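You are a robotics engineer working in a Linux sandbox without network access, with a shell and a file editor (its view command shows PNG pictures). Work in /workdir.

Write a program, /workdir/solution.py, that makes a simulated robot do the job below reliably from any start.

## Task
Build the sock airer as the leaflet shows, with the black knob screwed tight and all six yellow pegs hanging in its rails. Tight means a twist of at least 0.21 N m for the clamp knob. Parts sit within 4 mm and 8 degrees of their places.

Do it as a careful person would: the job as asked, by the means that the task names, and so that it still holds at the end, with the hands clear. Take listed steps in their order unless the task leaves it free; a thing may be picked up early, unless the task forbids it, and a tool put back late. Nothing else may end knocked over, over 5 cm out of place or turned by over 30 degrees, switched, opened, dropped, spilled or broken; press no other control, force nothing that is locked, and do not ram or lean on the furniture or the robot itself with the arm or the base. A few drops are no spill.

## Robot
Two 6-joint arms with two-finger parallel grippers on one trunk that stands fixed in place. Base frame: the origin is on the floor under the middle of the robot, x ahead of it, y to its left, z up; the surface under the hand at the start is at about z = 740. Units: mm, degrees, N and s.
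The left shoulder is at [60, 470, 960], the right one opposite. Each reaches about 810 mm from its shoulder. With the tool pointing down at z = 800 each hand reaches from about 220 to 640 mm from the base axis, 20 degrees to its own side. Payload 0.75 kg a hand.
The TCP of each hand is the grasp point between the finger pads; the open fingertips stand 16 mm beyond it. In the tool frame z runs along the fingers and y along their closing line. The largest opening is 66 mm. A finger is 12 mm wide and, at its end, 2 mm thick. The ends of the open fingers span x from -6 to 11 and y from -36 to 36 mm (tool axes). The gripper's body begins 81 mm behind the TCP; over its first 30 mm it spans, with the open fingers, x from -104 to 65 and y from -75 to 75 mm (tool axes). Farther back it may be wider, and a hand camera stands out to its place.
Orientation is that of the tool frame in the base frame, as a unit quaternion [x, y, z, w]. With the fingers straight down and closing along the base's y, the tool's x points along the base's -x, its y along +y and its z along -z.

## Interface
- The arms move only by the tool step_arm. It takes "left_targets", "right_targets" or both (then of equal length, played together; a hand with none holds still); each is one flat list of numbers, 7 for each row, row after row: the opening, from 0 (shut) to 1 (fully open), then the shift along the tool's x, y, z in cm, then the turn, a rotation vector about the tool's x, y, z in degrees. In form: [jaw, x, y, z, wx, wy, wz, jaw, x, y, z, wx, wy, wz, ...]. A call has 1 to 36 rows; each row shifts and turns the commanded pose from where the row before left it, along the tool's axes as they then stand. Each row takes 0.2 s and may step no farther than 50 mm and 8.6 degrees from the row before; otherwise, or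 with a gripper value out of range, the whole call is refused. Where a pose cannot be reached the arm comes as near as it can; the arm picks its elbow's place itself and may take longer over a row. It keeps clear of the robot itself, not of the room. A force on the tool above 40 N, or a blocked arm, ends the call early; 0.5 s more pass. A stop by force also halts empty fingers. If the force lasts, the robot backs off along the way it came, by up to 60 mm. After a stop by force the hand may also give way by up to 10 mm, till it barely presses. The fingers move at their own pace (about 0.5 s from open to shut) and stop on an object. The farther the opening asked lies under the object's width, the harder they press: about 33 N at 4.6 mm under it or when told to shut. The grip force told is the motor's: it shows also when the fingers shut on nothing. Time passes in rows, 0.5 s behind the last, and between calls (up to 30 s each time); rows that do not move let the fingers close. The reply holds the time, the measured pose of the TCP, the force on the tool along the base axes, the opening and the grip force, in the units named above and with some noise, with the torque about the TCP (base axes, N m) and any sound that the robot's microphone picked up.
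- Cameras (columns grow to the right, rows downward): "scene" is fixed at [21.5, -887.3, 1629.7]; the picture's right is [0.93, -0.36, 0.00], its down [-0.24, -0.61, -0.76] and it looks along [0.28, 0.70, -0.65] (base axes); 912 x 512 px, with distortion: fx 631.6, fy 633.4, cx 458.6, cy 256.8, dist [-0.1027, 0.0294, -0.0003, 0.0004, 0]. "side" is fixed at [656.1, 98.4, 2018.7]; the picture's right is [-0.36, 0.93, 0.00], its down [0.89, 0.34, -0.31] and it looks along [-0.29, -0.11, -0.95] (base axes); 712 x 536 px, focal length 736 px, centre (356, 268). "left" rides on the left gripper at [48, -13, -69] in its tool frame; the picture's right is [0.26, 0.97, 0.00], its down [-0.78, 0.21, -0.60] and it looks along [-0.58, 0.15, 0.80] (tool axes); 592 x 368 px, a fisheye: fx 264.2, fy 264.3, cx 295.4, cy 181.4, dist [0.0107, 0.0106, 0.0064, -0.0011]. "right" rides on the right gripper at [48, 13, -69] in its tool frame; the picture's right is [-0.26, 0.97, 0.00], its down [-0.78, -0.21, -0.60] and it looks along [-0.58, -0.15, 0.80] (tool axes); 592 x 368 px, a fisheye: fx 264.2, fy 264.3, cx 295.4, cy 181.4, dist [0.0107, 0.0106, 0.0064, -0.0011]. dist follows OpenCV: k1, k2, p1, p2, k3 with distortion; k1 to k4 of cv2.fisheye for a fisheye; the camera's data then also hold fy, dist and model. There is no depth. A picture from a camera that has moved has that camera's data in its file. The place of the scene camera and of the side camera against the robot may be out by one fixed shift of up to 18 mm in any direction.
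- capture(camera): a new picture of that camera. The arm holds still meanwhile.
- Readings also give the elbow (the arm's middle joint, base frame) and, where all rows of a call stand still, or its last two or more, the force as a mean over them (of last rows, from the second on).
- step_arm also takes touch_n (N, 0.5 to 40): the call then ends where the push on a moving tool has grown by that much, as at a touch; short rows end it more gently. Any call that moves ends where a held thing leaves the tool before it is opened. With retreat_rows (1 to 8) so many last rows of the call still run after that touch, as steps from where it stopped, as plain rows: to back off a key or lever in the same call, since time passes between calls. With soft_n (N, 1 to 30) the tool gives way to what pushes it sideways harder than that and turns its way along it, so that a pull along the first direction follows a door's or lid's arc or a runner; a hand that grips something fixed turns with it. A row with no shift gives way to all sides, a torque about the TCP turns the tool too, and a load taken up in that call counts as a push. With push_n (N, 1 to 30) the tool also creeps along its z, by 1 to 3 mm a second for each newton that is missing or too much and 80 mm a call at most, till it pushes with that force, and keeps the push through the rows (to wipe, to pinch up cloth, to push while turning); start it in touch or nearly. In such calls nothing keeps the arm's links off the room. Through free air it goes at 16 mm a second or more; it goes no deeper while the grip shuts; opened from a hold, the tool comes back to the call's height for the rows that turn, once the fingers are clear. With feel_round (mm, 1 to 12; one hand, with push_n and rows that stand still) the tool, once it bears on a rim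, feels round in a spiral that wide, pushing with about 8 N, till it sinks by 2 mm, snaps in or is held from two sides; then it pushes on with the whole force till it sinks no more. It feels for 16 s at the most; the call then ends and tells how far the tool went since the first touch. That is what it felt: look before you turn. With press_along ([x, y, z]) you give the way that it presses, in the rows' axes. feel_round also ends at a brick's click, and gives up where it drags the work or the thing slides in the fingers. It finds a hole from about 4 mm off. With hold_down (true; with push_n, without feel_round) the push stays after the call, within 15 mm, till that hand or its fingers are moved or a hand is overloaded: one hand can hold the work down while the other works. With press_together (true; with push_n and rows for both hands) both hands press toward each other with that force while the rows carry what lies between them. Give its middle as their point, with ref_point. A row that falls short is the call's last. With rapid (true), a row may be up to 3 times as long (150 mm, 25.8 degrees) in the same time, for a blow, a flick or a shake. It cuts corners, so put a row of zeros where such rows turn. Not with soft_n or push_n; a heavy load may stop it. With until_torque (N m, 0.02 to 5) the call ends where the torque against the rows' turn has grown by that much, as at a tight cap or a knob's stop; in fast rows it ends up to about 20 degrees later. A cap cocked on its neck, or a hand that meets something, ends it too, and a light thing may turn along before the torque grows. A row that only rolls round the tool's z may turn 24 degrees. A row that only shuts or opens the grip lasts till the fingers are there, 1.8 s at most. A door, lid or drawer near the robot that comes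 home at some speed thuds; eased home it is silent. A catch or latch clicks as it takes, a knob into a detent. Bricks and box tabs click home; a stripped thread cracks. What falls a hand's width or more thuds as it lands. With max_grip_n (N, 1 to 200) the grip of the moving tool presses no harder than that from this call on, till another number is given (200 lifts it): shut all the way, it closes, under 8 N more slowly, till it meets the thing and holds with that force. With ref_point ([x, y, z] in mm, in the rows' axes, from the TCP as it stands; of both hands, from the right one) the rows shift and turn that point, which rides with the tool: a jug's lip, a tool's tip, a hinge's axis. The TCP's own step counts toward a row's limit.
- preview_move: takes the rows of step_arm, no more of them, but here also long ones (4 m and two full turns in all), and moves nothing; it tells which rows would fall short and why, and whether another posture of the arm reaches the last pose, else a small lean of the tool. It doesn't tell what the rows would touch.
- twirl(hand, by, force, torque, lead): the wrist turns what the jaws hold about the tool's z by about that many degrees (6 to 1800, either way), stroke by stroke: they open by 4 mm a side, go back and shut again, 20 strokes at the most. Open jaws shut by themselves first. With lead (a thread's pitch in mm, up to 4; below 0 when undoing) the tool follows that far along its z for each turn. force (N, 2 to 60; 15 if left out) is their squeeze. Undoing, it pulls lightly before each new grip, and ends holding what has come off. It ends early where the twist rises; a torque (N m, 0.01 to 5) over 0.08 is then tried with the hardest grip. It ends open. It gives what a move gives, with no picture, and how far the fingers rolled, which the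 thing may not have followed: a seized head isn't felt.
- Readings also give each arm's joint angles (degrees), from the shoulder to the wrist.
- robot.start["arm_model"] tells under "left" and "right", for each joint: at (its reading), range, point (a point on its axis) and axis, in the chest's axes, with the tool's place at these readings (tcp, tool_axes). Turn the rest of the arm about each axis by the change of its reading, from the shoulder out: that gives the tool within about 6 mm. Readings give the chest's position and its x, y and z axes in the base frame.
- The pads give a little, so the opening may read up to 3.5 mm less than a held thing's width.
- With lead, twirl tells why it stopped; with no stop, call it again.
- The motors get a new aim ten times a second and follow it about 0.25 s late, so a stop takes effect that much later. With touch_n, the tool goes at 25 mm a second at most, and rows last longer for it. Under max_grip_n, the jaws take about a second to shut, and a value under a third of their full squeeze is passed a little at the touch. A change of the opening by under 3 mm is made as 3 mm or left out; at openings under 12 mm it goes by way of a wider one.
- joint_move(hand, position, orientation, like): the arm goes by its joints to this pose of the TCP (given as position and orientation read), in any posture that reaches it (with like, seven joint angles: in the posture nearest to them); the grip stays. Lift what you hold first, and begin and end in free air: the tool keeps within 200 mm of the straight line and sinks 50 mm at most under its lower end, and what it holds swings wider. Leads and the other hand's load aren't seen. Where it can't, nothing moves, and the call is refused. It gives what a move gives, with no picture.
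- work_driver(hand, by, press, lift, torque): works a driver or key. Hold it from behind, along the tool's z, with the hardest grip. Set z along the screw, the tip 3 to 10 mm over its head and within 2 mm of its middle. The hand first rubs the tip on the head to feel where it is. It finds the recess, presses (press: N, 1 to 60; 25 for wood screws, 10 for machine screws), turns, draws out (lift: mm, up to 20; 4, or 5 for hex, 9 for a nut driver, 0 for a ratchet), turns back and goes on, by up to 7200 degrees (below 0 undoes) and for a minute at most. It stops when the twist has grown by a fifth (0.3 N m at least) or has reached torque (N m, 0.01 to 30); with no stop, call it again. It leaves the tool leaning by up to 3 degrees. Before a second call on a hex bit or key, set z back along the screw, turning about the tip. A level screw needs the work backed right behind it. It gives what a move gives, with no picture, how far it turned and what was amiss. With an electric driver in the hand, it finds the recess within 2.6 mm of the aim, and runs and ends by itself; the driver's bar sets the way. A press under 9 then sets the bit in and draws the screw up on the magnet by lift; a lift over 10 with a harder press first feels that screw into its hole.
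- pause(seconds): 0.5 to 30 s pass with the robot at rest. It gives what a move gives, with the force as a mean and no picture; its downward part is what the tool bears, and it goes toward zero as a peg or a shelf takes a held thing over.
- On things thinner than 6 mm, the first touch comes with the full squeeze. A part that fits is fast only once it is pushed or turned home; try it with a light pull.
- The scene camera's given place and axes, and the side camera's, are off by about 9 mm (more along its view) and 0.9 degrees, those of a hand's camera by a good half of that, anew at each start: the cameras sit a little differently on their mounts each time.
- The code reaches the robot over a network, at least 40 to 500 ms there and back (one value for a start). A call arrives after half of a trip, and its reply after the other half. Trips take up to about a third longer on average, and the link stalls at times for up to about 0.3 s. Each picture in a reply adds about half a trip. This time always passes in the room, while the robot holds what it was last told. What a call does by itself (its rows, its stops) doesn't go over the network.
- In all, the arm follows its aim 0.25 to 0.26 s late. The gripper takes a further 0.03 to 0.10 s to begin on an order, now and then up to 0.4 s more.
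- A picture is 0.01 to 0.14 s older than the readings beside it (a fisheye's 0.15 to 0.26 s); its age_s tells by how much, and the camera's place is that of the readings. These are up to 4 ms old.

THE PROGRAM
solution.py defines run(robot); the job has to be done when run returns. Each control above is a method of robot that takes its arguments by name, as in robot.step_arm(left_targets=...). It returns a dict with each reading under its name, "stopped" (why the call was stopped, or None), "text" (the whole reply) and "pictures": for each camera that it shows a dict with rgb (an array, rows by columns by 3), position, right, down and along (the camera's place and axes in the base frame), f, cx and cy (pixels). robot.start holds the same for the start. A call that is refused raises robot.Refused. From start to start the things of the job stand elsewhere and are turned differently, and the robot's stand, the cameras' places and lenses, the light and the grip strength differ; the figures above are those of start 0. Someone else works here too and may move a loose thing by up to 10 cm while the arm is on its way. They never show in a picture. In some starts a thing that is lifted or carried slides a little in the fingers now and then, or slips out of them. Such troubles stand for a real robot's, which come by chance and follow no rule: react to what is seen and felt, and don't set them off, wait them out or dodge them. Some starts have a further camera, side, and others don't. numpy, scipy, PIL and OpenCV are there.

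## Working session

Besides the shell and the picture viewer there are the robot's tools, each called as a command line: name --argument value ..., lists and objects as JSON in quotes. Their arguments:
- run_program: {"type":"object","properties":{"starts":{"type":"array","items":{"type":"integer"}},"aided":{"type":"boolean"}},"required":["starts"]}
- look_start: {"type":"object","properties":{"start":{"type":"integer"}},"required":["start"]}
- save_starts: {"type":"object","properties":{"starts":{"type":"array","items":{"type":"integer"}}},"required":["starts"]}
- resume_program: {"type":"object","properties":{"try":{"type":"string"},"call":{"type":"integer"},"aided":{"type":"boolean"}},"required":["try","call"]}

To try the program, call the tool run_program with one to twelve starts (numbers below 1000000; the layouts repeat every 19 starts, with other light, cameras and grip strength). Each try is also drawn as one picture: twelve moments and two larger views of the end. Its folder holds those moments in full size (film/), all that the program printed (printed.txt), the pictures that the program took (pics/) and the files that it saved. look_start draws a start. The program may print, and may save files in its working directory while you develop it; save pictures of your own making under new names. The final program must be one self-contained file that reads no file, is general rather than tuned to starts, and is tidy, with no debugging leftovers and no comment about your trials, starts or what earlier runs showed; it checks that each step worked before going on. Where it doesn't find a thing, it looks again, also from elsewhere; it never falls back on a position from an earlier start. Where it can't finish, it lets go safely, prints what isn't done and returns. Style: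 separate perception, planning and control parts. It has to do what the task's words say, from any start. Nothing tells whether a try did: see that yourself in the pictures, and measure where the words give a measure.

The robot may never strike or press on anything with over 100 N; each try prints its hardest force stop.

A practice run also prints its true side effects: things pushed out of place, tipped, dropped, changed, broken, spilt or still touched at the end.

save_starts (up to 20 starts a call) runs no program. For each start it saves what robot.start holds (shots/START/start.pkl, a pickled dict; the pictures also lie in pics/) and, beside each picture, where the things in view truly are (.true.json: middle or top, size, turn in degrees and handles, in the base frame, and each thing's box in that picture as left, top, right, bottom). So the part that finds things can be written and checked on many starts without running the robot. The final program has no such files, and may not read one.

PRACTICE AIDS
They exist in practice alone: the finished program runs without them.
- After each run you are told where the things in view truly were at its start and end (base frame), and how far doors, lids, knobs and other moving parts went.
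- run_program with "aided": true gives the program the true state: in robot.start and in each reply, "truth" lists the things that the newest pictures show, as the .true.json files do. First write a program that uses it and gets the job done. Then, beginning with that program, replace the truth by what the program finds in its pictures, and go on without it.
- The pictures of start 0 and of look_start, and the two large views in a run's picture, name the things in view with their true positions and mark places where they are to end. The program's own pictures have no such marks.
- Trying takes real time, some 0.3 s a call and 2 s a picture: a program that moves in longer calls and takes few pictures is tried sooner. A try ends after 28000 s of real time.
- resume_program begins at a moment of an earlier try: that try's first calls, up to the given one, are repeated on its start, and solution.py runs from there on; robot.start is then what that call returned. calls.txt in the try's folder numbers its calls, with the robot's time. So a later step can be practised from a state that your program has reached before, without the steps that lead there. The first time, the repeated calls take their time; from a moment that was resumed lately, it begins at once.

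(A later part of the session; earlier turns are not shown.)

```bash
cd /workdir; cat src/d_watching.py; cat src/d_finding.py
```

```text
# ======================================================================================
# Perception: taking stock of the table, and close looks at single things
# ======================================================================================

WIDE, NARROW, EXACT = (7, 5, 4, 3, 2, 1.5, 1, 1), (4, 3, 2, 1.5, 1, 1), (2, 1.5, 1)
CLOSE_SPREADS = np.array([1.5, 1.5, 1.2, 0.25, 0.25, 0.25])
SURE, DOUBTFUL = 0.55, 0.33


def still_there(views, things, tower):
    """Those of the things that the pictures show where they were. A rail looks much the same when pushed along."""
    slacks = {thing: freedom(thing, shift(*thing.middle()), [3, 3, 0, 0, 0, 4]) for thing in things}
    supports = adjust(views, slacks, NARROW, screens=tower) if things else {}
    TRACE("still there", [(thing.kind, round(found, 2)) for thing, found in supports.items()])
    return [thing for thing in things if supports[thing] > {"cover": 0.12, "white rail": 0.7, "red rail": 0.7}.get(thing.kind, 0.45)]


def settle_all(views, things, tower):
    """Fits the things on the table and the arms' errors together, twice trying the things' other ways to lie."""
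    lying = [thing for thing in things if thing.lowest() < TABLE_Z + 8]
    for _ in range(2):
        adjust(views, {thing: lying_freedom(thing, 5, 5) for thing in lying}, (2.5, 1.5, 1, 1), screens=tower, calibrate=True)
        for thing in lying:
            if thing.kind in KIT:
                fit_resting(best_views(views, thing, 6), thing, [other for other in things + tower if other is not thing])


def best_fit(views, thing, guesses, slack, screens=(), schedule=NARROW):
    """Fits a thing from each of some first guesses. Keeps the best pose and returns its support."""
    fits = []
    for rank, pose in enumerate(guesses):
        thing.pose = pose
        support = adjust(views, {thing: slack(thing)}, schedule, screens=screens, view_spreads=STILL)[thing]
        fits.append((support - 0.02 * (rank > 0), thing.pose))
    support, thing.pose = max(fits, key=lambda fit: fit[0])
    return support


def see_loose(view, thing, screens):
    """Fits a loose thing in a close picture and returns the support."""
    def slack(fitted):
        return freedom(fitted, shift(*fitted.middle()), [4, 4, 0.5, 0.2, 0.2, 8])

    first = Thing(thing.kind, thing.pose)
    others = [other for other in screens if other is not thing]
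    support = best_fit([view], thing, [first.pose], slack, others, WIDE)
    if support < SURE:
        moves = likely_moves([view], [first], others, shift(*first.middle()), [14, 14, 0, 0, 0, 15])
        is_standing_peg = thing.kind == "peg" and abs(first.pose[2, 2]) > 0.9
        guesses = moves[:2, None] @ first.pose @ turn("z", [-30, 0, 30]) if is_standing_peg else moves @ first.pose
        support = best_fit([view], thing, [thing.pose, *guesses.reshape(-1, 4, 4)], slack, others)
    if "rail" in thing.kind and abs(thing.pose[2, 0]) < 0.1:
        moves = likely_moves([view], [thing], others, thing.pose, [110, 0, 0, 0, 0, 0])
        support = best_fit([view], thing, [thing.pose, *(moves @ thing.pose)], slack, others)
        see_notch([view], thing, others)
    return support


def see_held(view, load):
    """Fits a thing whose pose is given in the tool frame, hides it in the picture and returns the support."""
    def slack(fitted):
        return freedom(fitted, pad, [1.5, 0.5, 1.5, 0.7, 3, 1])

    pad, first = view.tool @ shift(*PAD), Thing(load.kind, view.tool @ load.pose)
    held = copy.copy(first)
    support = best_fit([view], held, [first.pose], slack)
    if support < SURE:
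        slips = likely_moves([view], [first], [], pad, [8, 0, 10, 0, 28, 0])
        support = best_fit([view], held, [held.pose, *(slips @ first.pose)], slack)
    before, load.pose = load.pose, inverse(view.tool) @ held.pose
    TRACE("load", load.kind, support, to_twist(inverse(shift(*PAD)) @ load.pose @ inverse(before) @ shift(*PAD)))
    view.hidden |= view.covered_by(held.hulls())
    return support


def shown(view, things, screens):
    """How much of each thing's outline lies open to a view."""
    return np.array([EdgeSamples.of(view, thing, [*things, *screens]).worth.sum() for thing in things])


def fit_tower(views, parts, screens, schedule):
    """Fits the cameras and the parts built so far, and returns each one's support.

    The whole may shift and turn on the table, the post rocks in its socket, and each part may turn about it.
    The round base alone shows too little of how it is turned.
    """
    base = parts[0]
    socket = base.pose @ shift(z=(POST_SEAT + SOCKET_TOP) / 2)
    turning = 1.0 if len(parts) > 1 else 0.05
    own = {part: freedom(part, part.pose, [0, 0, 0, 0, 0, turning]) for part in parts}
    joined = {part: freedom(part, socket, [1, 1, 0, *[0.7 * (part is not base)] * 2, 2 * turning]) for part in parts}
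    return np.array(list(adjust(views, own, schedule, joined, screens, CLOSE_SPREADS).values()))


def stack_of(tower):
    return [tower[index] for index in range(KNOB + 1) if index in tower]


def tower_in_sight(views, tower, screens):
    """For each part of the stack, how much the views can tell of the tower by it."""
    parts = stack_of(tower)
    return sum(shown(view, parts, screens) for view in views) * [4 if "rail" in part.kind else 1 for part in parts]


def see_tower(views, tower, screens, schedule, reach=(12, 24)):
    """Fits the tower and returns the support. If that is poor, it searches so many mm and degrees around."""
    def place(poses):
        for part, pose in zip(parts, poses):
            part.pose = pose

    def fit(poses, widths):
        place(poses)
        support = np.average(fit_tower(views, parts, screens, widths), weights=weights)
        return support, [part.pose for part in parts], [(view.camera, view.tool) for view in views]

    parts, weights = stack_of(tower), tower_in_sight(views, tower, screens) + 1e-3
    axis = shift(*parts[0].pose[:2, 3], TABLE_Z)
    plans = np.array([part.pose for part in AIRER[:len(parts)]])
    yaws = np.array([heading((part.pose @ inverse(plan))[:3, 0]) for part, plan in zip(parts, plans)])
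    shared = yaws[min(len(parts) - 1, KIT.index("white rail"))]
    play = [6] + [1.5] * (len(parts) - 1)
    first = axis @ turn("z", shared + np.clip((yaws - shared + 180) % 360 - 180, np.negative(play), play)) @ plans
    best = fit(first, schedule)
    if best[0] < SURE:
        place(first)
        for view in views:
            view.place()
        moves = likely_moves(views, parts[:5], screens, axis, [reach[0], reach[0], 0, 0, 0, reach[1]])
        other = max((fit(move @ first, NARROW) for move in moves), key=lambda entry: entry[0])
        best = other if other[0] > max(best[0] + 0.06, SURE - 0.1) else best
    support, poses, cameras = best
    place(poses if support > DOUBTFUL else first)
    for view, placing in zip(views, cameras):
        view.camera, view.tool = placing
    for index in tower:
        if KIT[index] == "peg":
            tower[index].pose = tower[HOLDERS[index]].pose @ within_holder(index)
    return support


def see_detail(view, thing, point, radius, screens):
    """Fits only the edges of a thing near a point. Returns the thing's pose by those, and their support."""
    def slack(fitted):
        return freedom(fitted, pose_of(fitted.pose[:3, :3], point), [1, 1, 0.2, 0.1, 0.1, 1])

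    detail = thing.around(point, radius)
    support = best_fit([view], detail, [detail.pose], slack, [other for other in screens if other is not thing])
    return detail.pose, support


def see_lift(views, part, seated, highest, screens):
    """How far above the pose `seated` the pictures show a part, and the support for that."""
    def slack(fitted):
        return freedom(fitted, fitted.pose, [0.4, 0.4, 1.5, 0.7, 0.7, 2])

    support = best_fit(views, part, seated @ shift(z=np.arange(0, highest + 5, 4.0)), slack, screens, EXACT)
    return (inverse(seated) @ part.pose)[2, 3], support


def colour_share(views, thing, screens):
    """How much of the thing's open surface the pictures show in its colour."""
    points = carry(thing.pose, thing.shape.cloud(3.0, -99, -2))
    own = [COLOURS.index(name) for name in thing.shape.looks() + ("wood",) * (thing.kind == "peg")]
    hits = [np.zeros(3)]
    for view in views:
        cells = view.cells(view.project(points))
        hidden = [blocked(view.camera[:3, 3], points, other, 0.5) for other in screens if other is not thing]
        hits.append(np.isin(view.labels[cells], own)[~np.any([view.hidden[cells], *hidden], 0)])
    return np.concatenate(hits).mean()


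# ======================================================================================
# Perception: colours, calibration, and finding the things on the table
# ======================================================================================

COLOURS = ("other", "table", "clear", "plain", "black", "wood", "yellow", "red", "blue")
TABLE_BOUNDS = np.array([[180.0, -600.0], [780.0, 600.0]])
TABLE_DEPTH = 520.0
LEAFLET_WIDTH, LEAFLET_SLOPE = 420.0, 1.8
PLATFORM_FRONT, PLATFORM_TOP = 195.0, 836.0


def tints(view):
    """For each pixel: log ratios of red and of blue to green, and the log brightness."""
    logs = np.log(cv2.GaussianBlur(view.image, (0, 0), 0.9) + 8)
    return logs[..., 0] - logs[..., 1], logs[..., 2] - logs[..., 1], logs[..., 1]


def label_colours(views):
    """Gives each view a picture of colour names, judged against the table's own colour."""
    grid = np.stack(np.meshgrid(np.arange(300, 580, 8.0), np.arange(-400, 400, 8.0), [TABLE_Z]), -1).reshape(-1, 3)
    for model in dict.fromkeys(view.model for view in views):
        own = [(view, view.cells(view.project(grid))) for view in views if view.model is model]
        ground = np.concatenate([np.stack(tints(view), -1)[cells][~view.hidden[cells]] for view, cells in own])
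        table = np.percentile(ground, 35, axis=0)
        for width in (0.12, 0.08, 0.06, 0.06):
            table = np.median(ground[(np.abs(ground - table) < [width, 2.5 * width, 9]).all(1)], axis=0)
        for view, _ in own:
            red, blue, light = (part - level for part, level in zip(tints(view), table))
            rules = {"blue": (blue > 0.25) & (blue - red > 0.4),
                     "red": (red > 0.58) & (blue > -0.4),
                     "yellow": (red > 0.07) & (blue < -0.12 - 1.15 * red),
                     "wood": red > 0.21,
                     "black": (light < -0.45) & (red + 0.4 * blue > 0.075),
                     "plain": red + 0.15 * blue > 0.075,
                     "other": (red < -0.25) | (blue < -0.3),
                     "clear": red < -0.035}
            view.labels = np.select(list(rules.values()), [COLOURS.index(name) for name in rules],
                                    COLOURS.index("table")).astype(np.uint8)


def colour_spots(view, colour, height, least, most):
    """Rays to the middles of whole patches of one colour with a fitting area (mm2)."""
    count, labels = cv2.connectedComponents((view.labels == COLOURS.index(colour)).astype(np.uint8))
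    cut = labels[cv2.dilate(view.hidden.astype(np.uint8), np.ones((3, 3), np.uint8)) > 0]
    spots = []
    for label in np.setdiff1d(np.nonzero(np.bincount(labels.ravel()) > 30)[0], np.append(cut, 0)):
        rays = view.rays(np.argwhere(labels == label)[:, ::-1])
        dips = np.maximum(-(rays @ view.camera[2, :3]), 0.2)
        area = len(rays) * ((view.camera[2, 3] - TABLE_Z - height) / dips.mean() / view.focal[0]) ** 2
        if dips.mean() > 0.5 and least < area < most:
            spots.append(unit((rays / dips[:, None] ** 4).sum(0)))
    return spots


def calibrate_roughly(views):
    """First fit of the arms' errors: red, blue and yellow spots must agree between the views."""
    marks = (("red", 12, 2500, 9000), ("blue", 7, 900, 4500), ("yellow", 38, 200, 1400))
    spots = [(i, k, ray, TABLE_Z + mark[1]) for i, view in enumerate(views) for k, mark in enumerate(marks)
             for ray in colour_spots(view, *mark)]
    index, kind, rays, heights = (np.array(column) for column in zip(*spots))
    a, b = np.nonzero(np.triu((kind[:, None] == kind) & (index[:, None] != index)))
    models = list(dict.fromkeys(view.model for view in views))

    def differences(x):
        for model, part in zip(models, x.reshape(len(models), 9)):
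            model.errors[:9] = part * ARM_SPREADS[:9]
        cameras = np.array([view.model.camera(view.joints) for view in views])[index]
        ways = (cameras[:, :3, :3] @ rays[:, :, None])[..., 0]
        places = cameras[:, :2, 3] + ways[:, :2] * ((heights - cameras[:, 2, 3]) / ways[:, 2])[:, None]
        return places[a] - places[b]

    x = np.zeros(9 * len(models))
    for spread in np.geomspace(50, 4, 16):
        misfit = differences(x)
        slopes = np.stack([(differences(x + nudge) - misfit) / 0.01 for nudge in 0.01 * np.eye(len(x))], -1)
        trust = np.where(kind[a] == 2, 0.5 * (spread < 20), 1.0)
        weights = trust * np.exp(-(misfit ** 2).sum(1) / (2 * spread ** 2)) / max(spread / 2, 4) ** 2
        x -= np.linalg.solve(np.einsum("n,nij,nik->jk", weights, slopes, slopes) + np.eye(len(x)),
                             np.einsum("n,nij,ni->j", weights, slopes, misfit) + x)
    differences(x)
    for view in views:
        view.place()


class Votes:
    """For each cell of the space over the table, the share of views that see each colour there."""

    def __init__(self, views, step, height, ignored=()):
        self.step = step
        self.origin = np.append(TABLE_BOUNDS[0], TABLE_Z + step / 2)
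        axes = [np.arange(low, high, step) for low, high in zip(self.origin, [*TABLE_BOUNDS[1], TABLE_Z + height])]
        self.points = np.stack(np.meshgrid(*map(np.float32, axes), indexing="ij"), -1)
        points = self.points.reshape(-1, 3)
        votes = np.zeros((len(COLOURS), len(points)), np.float32)
        for view in views:
            hidden = view.hidden | view.covered_by(hull for thing in ignored for hull in thing.hulls())
            for some in np.array_split(np.arange(len(points)), 40):
                local = carry(inverse(view.camera).astype(np.float32), points[some])
                cells = view.cells(view.pixels(local))
                votes[view.labels[cells], some] += ~hidden[cells] * (350 / np.maximum(length(local), 300)) ** 3
        votes /= votes.sum(0) + 0.2
        self.shares = votes.reshape(len(COLOURS), *self.points.shape[:3])

    def share(self, *colours):
        return sum(self.shares[COLOURS.index(colour)] for colour in colours)

    def best_poses(self, kind, taken, count):
        """Resting poses whose inside shows the thing's colour and whose surroundings do not."""
        shape = SHAPES[kind]
        empty = np.minimum(self.share("table", "clear") * 2.5, 1)
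        own = self.share(*shape.looks())
        inside, outside = (own, -own) if shape.colour == "clear" else (own - empty, (empty - own) / 2)
        seeds = ndimage.uniform_filter(inside[:, :, 2], 3) > 0.15
        seeds = np.argwhere(seeds)
        seeds = seeds[(seeds % (2 if shape.radius > 60 else 1) == 0).all(1)]
        for thing in taken:
            seeds = seeds[thing.distance(self.points[seeds[:, 0], seeds[:, 1], 2]) > 3]
        pad = int(shape.radius / self.step) + 6
        inside, outside = (np.pad(volume, ((pad, pad), (pad, pad), (0, 0))) for volume in (inside, outside))
        strides = np.array(inside.strides) // inside.itemsize
        rng = np.random.default_rng(0)
        body, halo = (rng.permutation(shape.cloud(max(3.5, shape.radius / 40), *bounds)) for bounds in ((-99, -2), (7, 13)))
        found = []
        for way, rest in enumerate(resting_poses(kind)):
            sweep = 360 / len(symmetries(kind)) if way == 0 else 360
            poses = turn("z", np.arange(0, sweep, np.clip(250 / shape.radius, 2, 15))) @ rest
            scores = np.zeros((len(poses), len(seeds)))
            for volume, cloud in ((inside, body), (outside, halo)):
                heights = carry(rest, cloud)[:, 2] - TABLE_Z
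                cloud = cloud[(heights > 1) & (heights < self.step * volume.shape[2] - 1)][:90]
                for score, cells in zip(scores, np.round((carry(poses, cloud) - self.origin * Z) / self.step).astype(int)):
                    score += volume.ravel()[((seeds + pad) @ strides[:2])[:, None] + cells @ strides].mean(1)
            best = scores.argmax(0)
            found += [(score - 0.05 * (way > 0), way, seed, poses[k]) for score, seed, k in zip(scores.max(0), seeds, best)]
        chosen = []
        for score, way, seed, pose in sorted(found, key=lambda entry: -entry[0]):
            if len(chosen) == count or score < 0.25:
                break
            if all(way != other or length(seed - place) * self.step > 22 for _, other, place, _ in chosen):
                chosen.append((score, way, seed, shift(*self.points[seed[0], seed[1], 0, :2]) @ pose))
        return [(score, pose) for score, _, _, pose in chosen]


def best_views(views, thing, count, screens=()):
    """The views that show most of the thing."""
    seen = [EdgeSamples.of(view, thing, screens).worth.sum() for view in views]
    return [views[k] for k in np.argsort(seen)[::-1][:count]]


def see_notch(views, rail, others):
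    """Turns a rail over if its notch fits the pictures better that way."""
    def support(pose):
        detail = Thing(rail.kind, pose).around(rail.middle(), 22)
        slack = freedom(detail, shift(*rail.middle()), [0.7, 0.7, 0.2, 0, 0, 0.3])
        return adjust(views, {detail: slack}, (2, 1.5, 1), screens=others, view_spreads=STILL)[detail]

    views = best_views(views, rail.around(rail.middle(), 22), 4, others)
    if support(rail.turned_over()) > support(rail.pose) + 0.03:
        rail.pose = rail.turned_over()


def fit_resting(views, thing, others):
    """Fits a thing that lies on the table, tries its other ways to stand, and returns the support."""
    tries = []
    schedule = (7, 5, 4, 3, 2, 1.5, 1) if thing.kind == "cover" else (3, 2, 1.5, 1)
    for pose in look_alikes(thing):
        trial = Thing(thing.kind, pose)
        support = adjust(views, {trial: lying_freedom(trial, 5, 12)}, schedule, screens=others, view_spreads=STILL)
        tries.append((support[trial] - 0.08 * (trial.pose[2, 2] < -0.9), trial.pose))
    support, thing.pose = max(tries, key=lambda entry: entry[0])
    if "rail" in thing.kind:
        see_notch(views, thing, others)
    return support


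def look_alikes(thing):
    """Poses that colours alone cannot tell from the thing's own."""
    if thing.kind == "base":
        return thing.pose @ turn("z", [0, 30, 60])
    axis = {"peg": 2, "white rail": 0, "red rail": 0}.get(thing.kind)
    if axis is None:
        return [thing.pose]
    if abs(thing.pose[2, axis]) > 0.9:
        return shift(*thing.middle()) @ turn("z", np.arange(0, 180, 30)) @ shift(*-thing.middle()) @ thing.pose
    return [shift(*thing.middle()[:2]) @ turn("z", heading(thing.pose[:3, axis]) - heading(rest[:3, axis])) @ rest
            for rest in resting_poses(thing.kind) if abs(rest[2, axis]) < 0.9]


def overlaps(a, b):
    return (b.distance(carry(a.pose, a.shape.cloud(max(4.0, a.shape.radius / 20), -99, -1))) < -5).any()


def find_things(views, kinds, known, ignored=()):
    """Finds things of the given kinds (one for each mention) beside those already known."""
    if not kinds:
        return []
    votes = Votes(views, 4.0, 108, ignored)
    found = []
    for kind in [kind for kind in SEARCH_ORDER if kind in kinds]:
        wanted, rated = kinds.count(kind), []
        others = known + found
        candidates = votes.best_poses(kind, others, wanted + 3)
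        if kind == "post":
            candidates = [(1.2, block.pose @ shift(z=6)) for block in others if block.kind == "post block"] + candidates
        for score, pose in candidates:
            if score > min(candidates[:wanted], key=lambda entry: entry[0])[0] - 0.25:
                thing = Thing(kind, pose)
                support = fit_resting(best_views(views, thing, 6), thing, others)
                rated.append((score + 1.5 * support, thing, score, support))
        TRACE("candidates", kind, [(r[1].middle()[:2].round().tolist(), round(float(r[2]), 2), round(float(r[3]), 2)) for r in rated])
        for _, thing, _, support in sorted(rated, key=lambda entry: -entry[0]):
            rivals = [other for other in known + found if (kind, other.kind) != ("post", "post block")]
            if wanted and support > (0.15 if kind == "cover" else 0.38) and not any(overlaps(thing, other) for other in rivals):
                found.append(thing)
                wanted -= 1
    return found


SEARCH_ORDER = ("base", "hub", "disc", "red rail", "white rail", "peg block", "post block", "post", "peg", "knob", "cover")
FURNISHINGS = ["peg block", "post block", "cover"]


def calibrate(views):
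    """Finds both arms' errors from the survey's pictures."""
    adjust(views, {}, (7, 6, 5, 4, 3, 2, 1, 1), calibrate=True)
    label_colours(views)
    calibrate_roughly(views)
    marks = find_things(views, ["base", "hub", "disc", "red rail", "white rail", "peg block", "post block"], [])
    adjust(views, {thing: lying_freedom(thing, 20, 5) for thing in marks}, (4, 3, 2.5, 2, 1.5, 1, 1), calibrate=True)


class Ground:
    """The table's outline and the heights of whatever stands on it apart from the known things."""

    def __init__(self, views, known):
        votes = Votes(views, 6.0, 280, ignored=known)
        self.step, self.origin = votes.step, votes.origin[:2]
        bare = votes.share("table", "clear")
        top = cv2.morphologyEx((bare[:, :, 0] > 0.6).astype(np.uint8), cv2.MORPH_OPEN, np.ones((5, 5), np.uint8))
        self.table = cv2.fillConvexPoly(np.zeros_like(top), cv2.convexHull(cv2.findNonZero(top)), 1) > 0
        filled = bare < 0.12
        foot = filled[:, :, 1] & (votes.share(*COLOURS)[:, :, 1] > 0.6) & ndimage.binary_erosion(self.table, iterations=3, border_value=1)
        foot = ndimage.binary_dilation(ndimage.binary_opening(foot, np.ones((2, 2))))
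        filled = ndimage.binary_dilation(filled, np.ones((3, 3, 1)))
        self.heights = foot * np.cumprod(filled[:, :, 1:], axis=2).sum(2) * self.step + foot * self.step
        self.wall = self.origin[0] + self.step * np.nonzero(self.table.any(1))[0][0] + TABLE_DEPTH
        self.fill_in()

    def fill_in(self):
        """Thin things are thicker than they seem, and what is as wide as a leaflet slopes back like one."""
        labels, count = ndimage.label(self.heights)
        for label in range(1, count + 1):
            patch = labels == label
            if patch.sum() * self.step ** 2 < 900:
                self.heights[ndimage.binary_dilation(patch)] = self.heights[patch].max()
            if patch.any(0).sum() * self.step > LEAFLET_WIDTH / 2:
                depth = np.cumsum(np.cumsum(patch, axis=0) > 0, axis=0) * self.step
                self.heights = np.where(depth > 0, np.minimum(depth * LEAFLET_SLOPE, 280), self.heights)
        solid = self.heights[..., None] > np.arange(60) * self.step
        self.free = (ndimage.distance_transform_edt(~solid, self.step) - self.step / 2).astype(np.float32)

    def strangers(self):
        """The middles of the small things that were not recognised."""
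        labels, count = ndimage.label(self.heights)
        patches = [np.argwhere(labels == label) for label in range(1, count + 1)]
        return [np.append(self.origin + self.step * cells.mean(0), TABLE_Z + 20) for cells in patches if len(cells) * self.step ** 2 < 9000]

    def cells(self, points):
        cells = (points - [*(self.origin - self.step / 2), TABLE_Z]) / self.step
        return tuple(np.clip(cells, 0, np.array(self.free.shape) - 1).astype(int).T)

    def distance(self, points):
        """Distance of points from the table, the robot's platform, the wall and the unknown things."""
        x, _, z = points.T
        platform = np.hypot(np.maximum(x - PLATFORM_FRONT, 0), np.maximum(z - PLATFORM_TOP, 0))
        return np.minimum(np.minimum(self.free[self.cells(points)], z - TABLE_Z + 1), np.minimum(platform, self.wall - x))
```

```bash
cd /workdir; cat src/b_models.py; cat dev/rec.py; cat dev/lib.py
```

```text
# ======================================================================================
# Models of the things
# ======================================================================================

class Shape:
    """A thing's solids (boxes and upright drums) and sample points along its edges.

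    Each edge sample has a direction and the normals of the two faces that meet there.
    """

    def __init__(self, colour, step=4.0):
        self.colour, self.step = colour, step
        self.solids = []
        self.edges = np.zeros((0, 4, 3))
        self.hollow = np.zeros(0, bool)

    def looks(self):
        """The colour names that pictures may give to it."""
        return {"wood": ("wood", "plain"), "plain": ("plain", "black"), "black": ("black", "plain")}.get(self.colour, (self.colour,))

    def _add(self, points, direction, first, second, hollow=False):
        samples = np.stack(np.broadcast_arrays(points, direction, first, second), 1)
        self.edges = np.concatenate([self.edges, samples])
        self.hollow = np.concatenate([self.hollow, np.full(len(samples), hollow)])

    def line(self, a, b, first, second, hollow=False, step=None):
        a, b = np.array(a, float), np.array(b, float)
        count = max(2, round(length(b - a) / (step or self.step)))
        along = (np.arange(count)[:, None] + 1) / (count + 1)
        self._add(a + (b - a) * along, unit(b - a), first, second, hollow)

    def rim(self, centre, hx, hy, facing, hollow=False, corner=0.0):
        """A level rectangle on a face that looks up (facing 1) or down (-1)."""
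        out, step = (-1, 2.0) if hollow else (1, None)
        for s in (1, -1):
            for along, across in (((hx - corner) * X, s * hy * Y), ((hy - corner) * Y, s * hx * X)):
                self.line(centre + across - along, centre + across + along,
                          facing * Z, out * unit(across), hollow, step)

    def ring(self, radius, z, facing, hollow=False):
        angles = np.linspace(0, 2 * np.pi, max(16, round(6.3 * radius / self.step)), endpoint=False)
        out = np.stack([np.cos(angles), np.sin(angles), 0 * angles], 1)
        self._add(out * radius + z * Z, np.cross(Z, out), facing * Z, -out if hollow else out, hollow)

    def uprights(self, hx, hy, z0, z1, x=0.0):
        for sx, sy in itertools.product((1, -1), repeat=2):
            self.line([x + sx * hx, sy * hy, z0], [x + sx * hx, sy * hy, z1], sx * X, sy * Y)

    def solid(self, hx, hy, z0, z1, x=0.0, is_round=False):
        self.solids.append((np.array([x, 0, (z0 + z1) / 2]), np.array([hx, hy, (z1 - z0) / 2]), is_round))

    def box(self, hx, hy, z0, z1, x=0.0, corner=0.0):
        self.solid(hx, hy, z0, z1, x)
        self.rim(np.array([x, 0, z1]), hx, hy, 1, corner=corner)
        self.rim(np.array([x, 0, z0]), hx, hy, -1, corner=corner)
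        if corner < 4:
            self.uprights(hx - 0.2 * corner, hy - 0.2 * corner, z0, z1, x)

    def drum(self, radius, z0, z1):
        self.solid(radius, radius, z0, z1, is_round=True)
        self.ring(radius, z1, 1)
        self.ring(radius, z0, -1)

    def slot(self, x, y, hx, hy, z0, z1):
        """A rectangular hole through the thing."""
        self.rim(np.array([x, y, z1]), hx, hy, 1, hollow=True)
        self.rim(np.array([x, y, z0]), hx, hy, -1, hollow=True)

    def corners(self):
        signs = np.array(list(itertools.product((-1, 1), repeat=3)))
        return np.concatenate([centre + half * signs for centre, half, _ in self.solids])

    def middle(self):
        return (self.corners.min(0) + self.corners.max(0)) / 2

    def radius(self):
        return length(self.corners - self.middle).max()

    def distance(self, points):
        """Signed distance of points, given in the shape's frame, from its surface."""
        nearest = np.full(points.shape[:-1], np.inf)
        for centre, half, is_round in self.solids:
            beyond = np.abs(points - centre) - half
            if is_round:
                beyond[..., 0], beyond[..., 1] = length((points - centre)[..., :2]) - half[0], -np.inf
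            nearest = np.minimum(nearest, length(np.maximum(beyond, 0)) + np.minimum(beyond.max(-1), 0))
        return nearest

    def cloud(self, step, low, high):
        """Points of a regular grid whose distance from the surface lies between two bounds."""
        reach = np.floor((self.corners.max(0) - self.middle + max(high, 0)) / step)
        grid = np.stack(np.meshgrid(*(np.arange(-n, n + 1) * step for n in reach)), -1).reshape(-1, 3) + self.middle
        distance = self.distance(grid)
        return grid[(distance >= low) & (distance <= high)]

    def outline_from(self, eye):
        """Edge samples, with the sides of the drums as they appear from `eye`."""
        sides = Shape(self.colour, self.step / 2)
        for centre, half, is_round in self.solids:
            distance = length(eye[:2] - centre[:2])
            if is_round and half[2] > 8 and distance > 1.5 * half[0]:
                towards = unit((eye - centre) * [1, 1, 0])
                cosine = half[0] / distance
                for s in (1, -1):
                    out = cosine * towards + s * np.sqrt(1 - cosine ** 2) * np.cross(Z, towards)
                    foot = centre + out * half[0]
                    sides.line(foot - Z * half[2], foot + Z * half[2], towards, -towards)
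        return np.concatenate([self.edges, sides.edges]), np.concatenate([self.hollow, sides.hollow])


BASE_RADIUS, PLATE_TOP, SOCKET_TOP, POST_SEAT = 70.0, 14.0, 50.0, 16.0
POST_SHOULDER, SPIGOT_TOP, STUD_TOP = 150.0, 180.0, 202.0
HUB_HEIGHT, RAIL_HEIGHT, DISC_HEIGHT, KNOB_HEIGHT, PEG_STEM = 12.0, 18.0, 10.0, 22.0, 50.0
PEG_HOLES = {"white rail": (-112.3, -62.2, 62.2, 112.3), "red rail": (-85.2, 85.2)}


def rail_shape(name, colour, half_length, bridge):
    rail = Shape(colour)
    arm = (half_length - 13.2) / 2
    for s in (1, -1):
        rail.box(arm, 12.45, 0, RAIL_HEIGHT, x=s * (13.2 + arm))
        for z, facing in zip(bridge, (-Z, Z)):
            rail.line([-13, s * 12.45, z], [13, s * 12.45, z], facing, s * Y)
    rail.solid(13.2, 12.45, *bridge)
    rail.slot(0, 0, 6.2, 6.2, *bridge)
    for x in PEG_HOLES[name]:
        rail.slot(x, 0, 6.4, 5.4, 0, RAIL_HEIGHT)
    return rail


def make_shapes():
    base = Shape("plain", 5.0)
    base.drum(BASE_RADIUS - 0.5, 1.9, PLATE_TOP)
    base.solid(16, 16, PLATE_TOP, SOCKET_TOP)
    base.rim(SOCKET_TOP * Z, 16, 16, 1, corner=2)
    base.rim(SOCKET_TOP * Z, 9.2, 9.2, 1, hollow=True)
    base.uprights(15.7, 15.7, 16, SOCKET_TOP - 2)

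    post = Shape("plain", 3.0)
    post.box(8.9, 8.9, 0, POST_SHOULDER + 0.3)
    post.solid(5.9, 5.9, POST_SHOULDER, SPIGOT_TOP)
    post.uprights(5.9, 5.9, POST_SHOULDER, SPIGOT_TOP - 2)
    post.rim((SPIGOT_TOP - 1.7) * Z, 5.9, 5.9, 1)
    post.solid(4, 4, SPIGOT_TOP, STUD_TOP, is_round=True)
    post.ring(3.8, STUD_TOP, 1)

    hub = Shape("blue")
    hub.box(27, 27, 0, HUB_HEIGHT, corner=6)
    hub.slot(0, 0, 6.15, 6.15, 0, HUB_HEIGHT)

    disc = Shape("blue", 3.0)
    disc.drum(24.7, 0, DISC_HEIGHT)
    disc.ring(4.7, DISC_HEIGHT, 1, hollow=True)
    disc.ring(4.7, 0, -1, hollow=True)

    knob = Shape("black", 2.5)
    knob.drum(15.2, 0, KNOB_HEIGHT)

    peg = Shape("yellow", 2.5)
    peg.solid(5.9, 4.95, 0, PEG_STEM)
    peg.uprights(5.9, 4.95, 0, PEG_STEM)
    peg.rim(0 * Z, 5.9, 4.95, -1)
    peg.box(9.95, 9, PEG_STEM, 64.3, corner=2)

    post_block = Shape("wood", 5.0)
    post_block.box(35, 35, 0, 40, corner=2)

    peg_block = Shape("wood", 6.0)
    peg_block.box(72, 48, 0, 36, corner=2)
    for x, y in itertools.product((-52, 0, 52), (-28, 28)):
        peg_block.rim(np.array([x, y, 36]), 6.5, 6.5, 1, hollow=True)

    cover = Shape("clear")
    cover.drum(27.5, 0, 106)

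    return {"base": base, "post": post, "hub": hub, "disc": disc, "knob": knob, "peg": peg,
            "white rail": rail_shape("white rail", "plain", 127.2, (0, 9)),
            "red rail": rail_shape("red rail", "red", 100.0, (9, RAIL_HEIGHT)),
            "post block": post_block, "peg block": peg_block, "cover": cover}


SHAPES = make_shapes()
ON_SIDE, ON_END, UPSIDE_DOWN = turn("x", 90), turn("y", 90), turn("x", 180)
WAYS_TO_REST = {
    "post": [np.eye(4), ON_SIDE],
    "hub": [np.eye(4), ON_SIDE],
    "white rail": [np.eye(4), ON_END, ON_END.T, ON_SIDE],
    "red rail": [np.eye(4), ON_END, ON_END.T, ON_SIDE],
    "disc": [np.eye(4), ON_SIDE],
    "knob": [np.eye(4), ON_SIDE],
    "peg": [np.eye(4), turn("x", 85.4), turn("y", 85.4), UPSIDE_DOWN],
}
TURN_SYMMETRY = {"base": 4, "post": 4, "hub": 4, "post block": 4, "disc": 24, "knob": 24, "cover": 24}


def resting_poses(kind):
    """The ways a thing can rest on the table, with its middle over the origin."""
    shape, poses = SHAPES[kind], []
    for attitude in WAYS_TO_REST.get(kind, [np.eye(4)]):
        x, y, _ = carry(attitude, shape.middle[None])[0]
        lowest = carry(attitude, shape.edges[:, 0])[:, 2].min() - (1.9 if kind == "base" else 0)
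        poses.append(shift(-x, -y, TABLE_Z - lowest) @ attitude)
    return poses


def symmetries(kind):
    """The turns about its own axis that leave a thing looking the same."""
    return turn("z", np.arange(0, 360, 360 / TURN_SYMMETRY.get(kind, 2)))


class Thing:
    """One thing in the room, with its pose in the base frame.

    Where it cannot be gripped squarely, the closing fingers are left to turn it by `skew`.
    """

    def __init__(self, kind, pose):
        self.kind, self.shape, self.pose, self.skew = kind, SHAPES[kind], pose, 0

    def pose_in_grip(self):
        return shift(*self.middle()) @ turn("z", self.skew) @ shift(*-self.middle()) @ self.pose

    def middle(self):
        return carry(self.pose, self.shape.middle[None])[0]

    def turned_over(self):
        """Its pose after half a turn about its own x axis."""
        return self.pose @ shift(*self.shape.middle) @ UPSIDE_DOWN @ shift(*-self.shape.middle)

    def lowest(self):
        return carry(self.pose, self.shape.edges[:, 0])[:, 2].min()

    def hulls(self):
        """For each solid, points whose convex hull is that solid."""
        for centre, half, is_round in self.shape.solids:
            flat = carry(turn("z", np.arange(0, 360, 30)), X[None])[:, 0] if is_round else [X + Y, X - Y, Y - X, -X - Y]
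            yield carry(self.pose, centre + half * np.concatenate([np.array(flat) + Z, np.array(flat) - Z]))

    def around(self, point, radius):
        """A copy of the thing that has only the edges near a point."""
        part, near = copy.copy(self), length(carry(self.pose, self.shape.edges[:, 0]) - point) < radius
        part.shape = copy.copy(self.shape)
        part.shape.edges, part.shape.hollow = self.shape.edges[near], self.shape.hollow[near]
        return part

    def distance(self, points):
        return self.shape.distance((points - self.pose[:3, 3]) @ self.pose[:3, :3])


def make_airer():
    """The parts in the leaflet's order, placed in the frame of the airer's base."""
    hub = POST_SEAT + POST_SHOULDER
    rails = {"white rail": shift(z=hub + HUB_HEIGHT), "red rail": shift(z=hub + HUB_HEIGHT) @ turn("z", 90)}
    disc = hub + HUB_HEIGHT + RAIL_HEIGHT
    stack = {"base": np.eye(4), "post": shift(z=POST_SEAT), "hub": shift(z=hub), **rails,
             "disc": shift(z=disc), "knob": shift(z=disc + DISC_HEIGHT)}
    pegs = [Thing("peg", pose @ shift(x, 0, RAIL_HEIGHT - PEG_STEM)) for name, pose in rails.items() for x in PEG_HOLES[name]]
    return [Thing(kind, pose) for kind, pose in stack.items()] + pegs


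AIRER = make_airer()
KIT = [part.kind for part in AIRER]
POST, KNOB = KIT.index("post"), KIT.index("knob")
HOLDERS = [None, 0, 1, 1, 1, 1, 1, 3, 3, 3, 3, 4, 4]
INSERTED = ("post", "peg")
# How far above its seat a part first meets its counterpart.
ENTRY = {"post": 34, "hub": 52, "white rail": 40, "red rail": 31, "disc": 22, "knob": 12, "peg": 50}
PAD = np.array([3.8, 0.0, 11.0])
SQUARE, ROUND = turn("z", np.arange(0, 360, 90)), turn("z", np.arange(0, 360, 15))


def within_holder(index):
    """The pose of a part of the airer in the frame of the part that takes it."""
    return inverse(AIRER[HOLDERS[index]].pose) @ AIRER[index].pose


def finger_section(z, opening, inner, outer):
    """Corners of a cut through the finger on the tool's +y side."""
    back = 16 - z
    return [[x, opening / 2 + y, z] for x in (-1.5 - 0.352 * back, 9 + 0.2 * back) for y in (inner, outer)]


def finger_hulls(opening):
    """Convex pieces that together cover both fingers, in the tool frame."""
    blade = finger_section(16, opening, 0, 2) + finger_section(-35, opening, 4.8, 24)
    root = finger_section(-35, opening, 4, 38) + finger_section(-67, opening, 7, 38)
    return [np.array(piece) * [1, s, 1] for piece in (blade, root) for s in (1, -1)]


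def finger_outline(opening, eye):
    """Points and directions of the fingers' edges that stand out as seen from `eye`."""
    edges = Shape("black", 2.0)
    for s in (1, -1):
        tip, knuckle = (np.array(finger_section(z, opening, 0.095 * (16 - z), 2 + 0.433 * (16 - z))) * [1, s, 1]
                        for z in (12, -18))
        edges.line(tip[3], knuckle[3], Z, Z)
        if opening > 25 and opening / 2 - s * eye[1] > 12:
            edges.line(tip[0], tip[0] + 1.55 * (knuckle[0] - tip[0]), Z, Z)
            edges.line([-1, s * opening / 2, 16], [7, s * opening / 2, 16], Z, Z, step=1.3)
    return edges.edges[:, 0], edges.edges[:, 1]

# ---- dev only: recorder -------------------------------------------------------------
import pickle as _pk, time as _tm, traceback as _tb, os as _os, sys as _sys, io as _io
np.set_printoptions(suppress=True, linewidth=200, precision=2)
cv2.setNumThreads(1)
class _Stream:
    def __init__(s): s.f = open("log.pkl", "wb")
    def append(s, x): _pk.dump(x, s.f); s.f.flush()
class Recorder:
    now = None
    def __init__(s, robot, first=0):
        s._r = robot; s.start = robot.start; s.Refused = robot.Refused; s.calls = first; s.time = robot.start.get("time")
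        s.log = _Stream(); s.log.append(("start", {}, s._strip(robot.start))); s.trace = open("trace.txt", "w", buffering=1); s.shots = 0; Recorder.now = s
    def _strip(s, rep):
        out = dict(rep)
        out["pictures"] = {k: dict(v, rgb=cv2.imencode(".png", v["rgb"], [cv2.IMWRITE_PNG_COMPRESSION, 1])[1]) for k, v in rep.get("pictures", {}).items()}
        return out
    def note(s, tag, **kw): s.log.append(("note", dict(kw, tag=tag), None))
    def __getattr__(s, name):
        if name.startswith("__"): raise AttributeError(name)
        def call(**kw):
            s.calls += 1
            try: rep = getattr(s._r, name)(**kw)
            except s.Refused as e:
                s.log.append((name, kw, str(e))); TRACE("REFUSED", name, str(e)); raise
            s.time = rep.get("time", s.time)
            extra = [l for l in rep["text"].split("\n") if not l.startswith(("time", "left", "right", "chest", "stops so far"))]
            if extra and name != "capture": TRACE("says", name, extra)
            s.log.append((name, kw, s._strip(rep))); return rep
        return call
    def save(s): s.log.f.close()
def _draw(v, things, sc=2, gamma=.8):
    im = cv2.resize((255 * (v.image[..., ::-1] / 255) ** gamma).astype(np.uint8), None, fx=sc, fy=sc, interpolation=cv2.INTER_CUBIC)
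    for t in things:
        s = EdgeSamples.of(v, t, things)
        if len(s.points) < 2: continue
        s.match(1)
        for p, o, w in zip(s.pixels, s.offsets, s.weights): cv2.circle(im, tuple(np.round(((p + .5) * sc - .5) * 16).astype(int)), int(7 * sc), (255, 0, 255) if w > 0 and abs(o) < .9 else (255, 255, 0), -1, cv2.LINE_AA, 4)
    return im[::-1, ::-1].copy()
def TRACE(*a, view=None, things=()):
    r = Recorder.now
    if r is None: return
    tag = ""
    if view is not None:
        r.shots += 1; tag = " [v%03d]" % r.shots; cv2.imwrite("v%03d.jpg" % r.shots, _draw(view, list(things)), [cv2.IMWRITE_JPEG_QUALITY, 88])
        r.note("view", n=r.shots, call=r.calls, camera=view.camera.copy(), tool=view.tool.copy(), joints=view.joints, opening=view.opening, side=view.model.side, errors=view.model.errors.copy(), things=[(t.kind, t.pose.copy()) for t in things])
    print("%4d %6.1f %4.0f" % (r.calls, r.time, _tm.process_time()), *("%.2f" % x if isinstance(x, float) else x for x in a), tag, file=r.trace)
class _P(_pk.Pickler):
    def persistent_id(s, o):
        if isinstance(o, Recorder): return "robot"
        if o is Recorder.now.Refused: return "refused"
        if isinstance(o, np.ndarray) and o.shape == (368, 592, 3): return "rgb"
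        if isinstance(o, Ground):
            if not hasattr(o, "path"):
                o.path = _os.path.abspath("ground%d.pkl" % Recorder.now.calls); _pk.dump(o.__dict__, open(o.path, "wb"))
            return "ground:" + o.path
        if isinstance(o, Shape): return "shape:" + next(k for k, v in SHAPES.items() if v is o)
        if isinstance(o, type) and globals().get(o.__name__) is o: return "class:" + o.__name__
class _U(_pk.Unpickler):
    def persistent_load(s, p):
        if p == "refused": return Recorder.now.Refused if Recorder.now else KeyError
        if p == "rgb": return np.zeros((368, 592, 3), np.uint8)
        if p.startswith("ground:"):
            g = Ground.__new__(Ground); g.__dict__.update(_pk.load(open(p[7:], "rb"))); return g
        return Recorder.now if p == "robot" else SHAPES[p[6:]] if p.startswith("shape:") else globals()[p[6:]]
    def find_class(s, m, n): return globals()[n] if m == "__main__" else super().find_class(m, n)
def CHECK(state):
    r = Recorder.now; _P(open("cp%d.pkl" % r.calls, "wb")).dump(state); TRACE("checkpoint", r.calls)
def RESTORE(path): return _U(open(path, "rb")).load()
def shoulder_torque(arm):
    return float(np.cross((arm.reading[:3, 3] - SHOULDERS[arm.side]) / 1000, arm.force) @ -turn("z", arm.joints[0])[:3, 1])
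import sys,glob,pickle,time,json
sys.path[:0]=['/workdir/dev','/workdir']
exec(compile(''.join(open(f).read() for f in sorted(glob.glob('/workdir/src/*.py'))),'/workdir/all.py','exec'))
open('/workdir/all.py','w').write(''.join(open(f).read() for f in sorted(glob.glob('/workdir/src/*.py'))))
def TRACE(*a,**k): pass
def CHECK(*a): pass
from logs import load,full,pic
from mont import mont
np.set_printoptions(suppress=True,linewidth=220,precision=2)
cv2.setNumThreads(1)
KIND={'airer base':'base','airer post':'post','square hub':'hub','white rail':'white rail','red rail':'red rail','sock peg':'peg','round clamp disc':'disc','clamp knob':'knob','peg block':'peg block','post block':'post block','roller cover':'cover'}
def tcp(rep,h): return pose_of(Rotation.from_quat(rep[h+'_orientation']).as_matrix(),rep[h+'_position'])
def campose(p): return pose_of(Rotation.from_matrix(np.c_[p['right'],p['down'],p['along']]).as_matrix(),p['position'])
def survey_views(run,use_cam=True):
    L=load(run);models={h:ArmModel(h) for h in SIDES};views=[];st=L[0][2];truth={}
    rm={h:inverse(tcp(st,h))@campose(st['pictures'][h]) for h in SIDES}
    for n,k,r in L:
        if isinstance(r,dict):
            for t in r.get('truth',[]): truth.setdefault((t['name'],round(t['centre'][0]/8),round(t['centre'][1]/8)),t)
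        if n in('step_arm','start'): last=r
        if n=='capture':
            h=k['camera'];p=pic(r['pictures'][h]);T=campose(p)@inverse(rm[h]) if use_cam else tcp(last,h)
            views.append(View(p,models[h],solve_joints(SHOULDERS[h],T),last[h+'_width']))
    return models,views,list(truth.values())
def truth_things(truth):
    return [Thing(KIND[t['name']],shift(*t['centre'][:2],t['foot_top_z'][0])@turn('z',t['yaw'])) for t in truth if t['name'] in KIND and t['tilt']<5]
def draw(v,things,sc=2,gamma=.8,match=False):
    im=cv2.resize((255*(v.image[...,::-1]/255)**gamma).astype(np.uint8),None,fx=sc,fy=sc,interpolation=cv2.INTER_CUBIC)
    for t in things:
        s=EdgeSamples.of(v,t,things)
        if len(s.points)<2: continue
        s.match(1)
        for p,o,w in zip(s.pixels,s.offsets,s.weights): cv2.circle(im,tuple(np.round(((p+.5)*sc-.5)*16).astype(int)),int(6*sc),(255,0,255) if w>0 and abs(o)<.9 or not match else (255,255,0),-1,cv2.LINE_AA,4)
    return im[::-1,::-1].copy()
def calibrated(run):
    models,views,truth=survey_views(run);e,c,th=pickle.load(open('/workdir/dev/cal7.pkl','rb'))[run]
    for h in SIDES: models[h].errors=e[h].copy()
    for v,cc in zip(views,c): v.place(cc);v.mask_fingers()
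    return models,views,[Thing(k,p) for k,p in th],truth
def compare(things,truth):
    tt=[t for t in truth if t['name'] in KIND];A=[];B=[]
    for t in things:
        if t.kind in('base','hub','disc','red rail','white rail','post block'):
            c=[x for x in tt if KIND[x['name']]==t.kind]
            if c: A.append(t.middle()[:2]);B.append(c[0]['centre'][:2])
    A=np.array(A);B=np.array(B);a=A-A.mean(0);b=B-B.mean(0);th=np.degrees(np.arctan2((a[:,0]*b[:,1]-a[:,1]*b[:,0]).sum(),(a*b).sum()))
    G=shift(*B.mean(0))@turn('z',th)@shift(*-A.mean(0));out=[]
    for t in things:
        c=[x for x in tt if KIND[x['name']]==t.kind];m=carry(G,t.middle()[None])[0]
        if not c: continue
        x=min(c,key=lambda x:length(m[:2]-x['centre'][:2]));p=360/len(symmetries(t.kind));dy=(heading((G@t.pose)[:3,0])-x['yaw']+p/2)%p-p/2
        e=length(m[:2]-x['centre'][:2])
        if e>2.5 or (p>20 and abs(dy)>7) or (t.pose[2,2]<.9)!=(x['tilt']>20): out.append(f"{t.kind} {e:.1f}mm {dy:.0f}deg up{t.pose[2,2]:.1f}/{x['tilt']}")
    return f'n={len(things)} gauge {B.mean(0)-A.mean(0)} {th:.1f}',out
def topview(g,things):
    im=np.zeros(g.heights.shape+(3,),np.uint8);im[g.table]=(0,80,0);hm=cv2.applyColorMap(np.clip(g.heights*.9,0,255).astype(np.uint8),cv2.COLORMAP_JET);im[g.heights>0]=hm[g.heights>0]
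    im=cv2.resize(im,None,fx=3,fy=3,interpolation=cv2.INTER_NEAREST)
    for t in things:
        for h in t.hulls(): cv2.polylines(im,[cv2.convexHull((((h[:,:2]-g.origin)/g.step+.5)*3)[:,::-1].astype(np.int32))],True,(255,255,255))
    return im[::-1,::-1].copy()
import re
def watch_views(run):
    tags={int(m[2]):int(m[1]) for l in open(run+'/trace.txt') for m in [re.match(r'\s*(\d+).* watch .*\[v(\d+)\]',l)] if m}
    L=load(run)
    for n,k,r in L:
        if n=='capture': p=r['pictures'][k['camera']]
        if n=='note' and k['tag']=='view' and k['n'] in tags:
            m=ArmModel(k['side']);m.errors=k['errors'];v=View(pic(p),m,k['joints'],k['opening']);th=[Thing(*t) for t in k['things']];held=None
            last=th[-1]
            if len(th)>1 and last.distance(carry(k['tool'],PAD[None]))[0]<1 and k['opening']<np.max(GRIPS[last.kind][2])+2:
                held=th.pop();held.pose=v.tool@inverse(k['tool'])@held.pose;v.hidden|=v.covered_by(held.hulls())
            tower={}
            for t in th:
                if t.kind=='peg':
                    i=min(range(7,13),key=lambda i:length((tower[HOLDERS[i]].pose@within_holder(i))[:3,3]-t.pose[:3,3]))
                else: i=KIT.index(t.kind)
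                tower[i]=t
            yield k['n'],tags[k['n']],v,tower,held
def crop(v,things,point,sc=4,r=(60,50)):
    im=draw(v,things,sc,.8,True);p=v.project(point[None])[0];h,w=im.shape[:2];x,y=int(w-p[0]*sc),int(h-p[1]*sc)
    im=cv2.copyMakeBorder(im,400,400,400,400,0);return im[400+y-r[1]*sc:400+y+r[1]*sc,400+x-r[0]*sc:400+x+r[0]*sc].copy()
def logged_views(run):
    L=load(run);out={}
    for n,k,r in L:
        if n=='capture': p=pic(r['pictures'][k['camera']])
        if n=='note' and k['tag']=='view':
            m=ArmModel(k['side']);m.errors=k['errors'];out[k['n']]=(View(p,m,k['joints'],k['opening']),[Thing(*t) for t in k['things']],k)
    return out
import io as _io
class _U(pickle.Unpickler):
    def persistent_load(s,p):
        if p=='refused': return KeyError
        if p=='rgb': return np.zeros((368,592,3),np.uint8)
        if p.startswith('ground:'):
            g=Ground.__new__(Ground);g.__dict__.update(pickle.load(open(p[7:],'rb')));return g
        return None if p=='robot' else SHAPES[p[6:]] if p.startswith('shape:') else globals()[p[6:]]
    def find_class(s,m,n): return globals()[n] if m=='__main__' else super().find_class(m,n)
def restore(run,call): return _U(open(f'{run}/cp{call}.pkl','rb')).load()
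def checkpoints(run): return sorted(int(re.search(r'cp(\d+)',f)[1]) for f in glob.glob(run+'/cp*.pkl'))
def views_between(run,a,b,models,L=None):
    L=L or load(run);st=L[0][2];rm={h:inverse(tcp(st,h))@campose(st['pictures'][h]) for h in SIDES};c=0;out=[];last=st
    for n,k,r in L[1:]:
        if n=='note': continue
        c+=1
        if n=='capture':
            if a<c<=b:
                h=k['camera'];p=pic(r['pictures'][h]);v=View(p,models[h],solve_joints(SHOULDERS[h],campose(p)@inverse(rm[h])),last[h+'_width']);v.call=c;out.append(v)
        elif isinstance(r,dict): last=r
    return out
```

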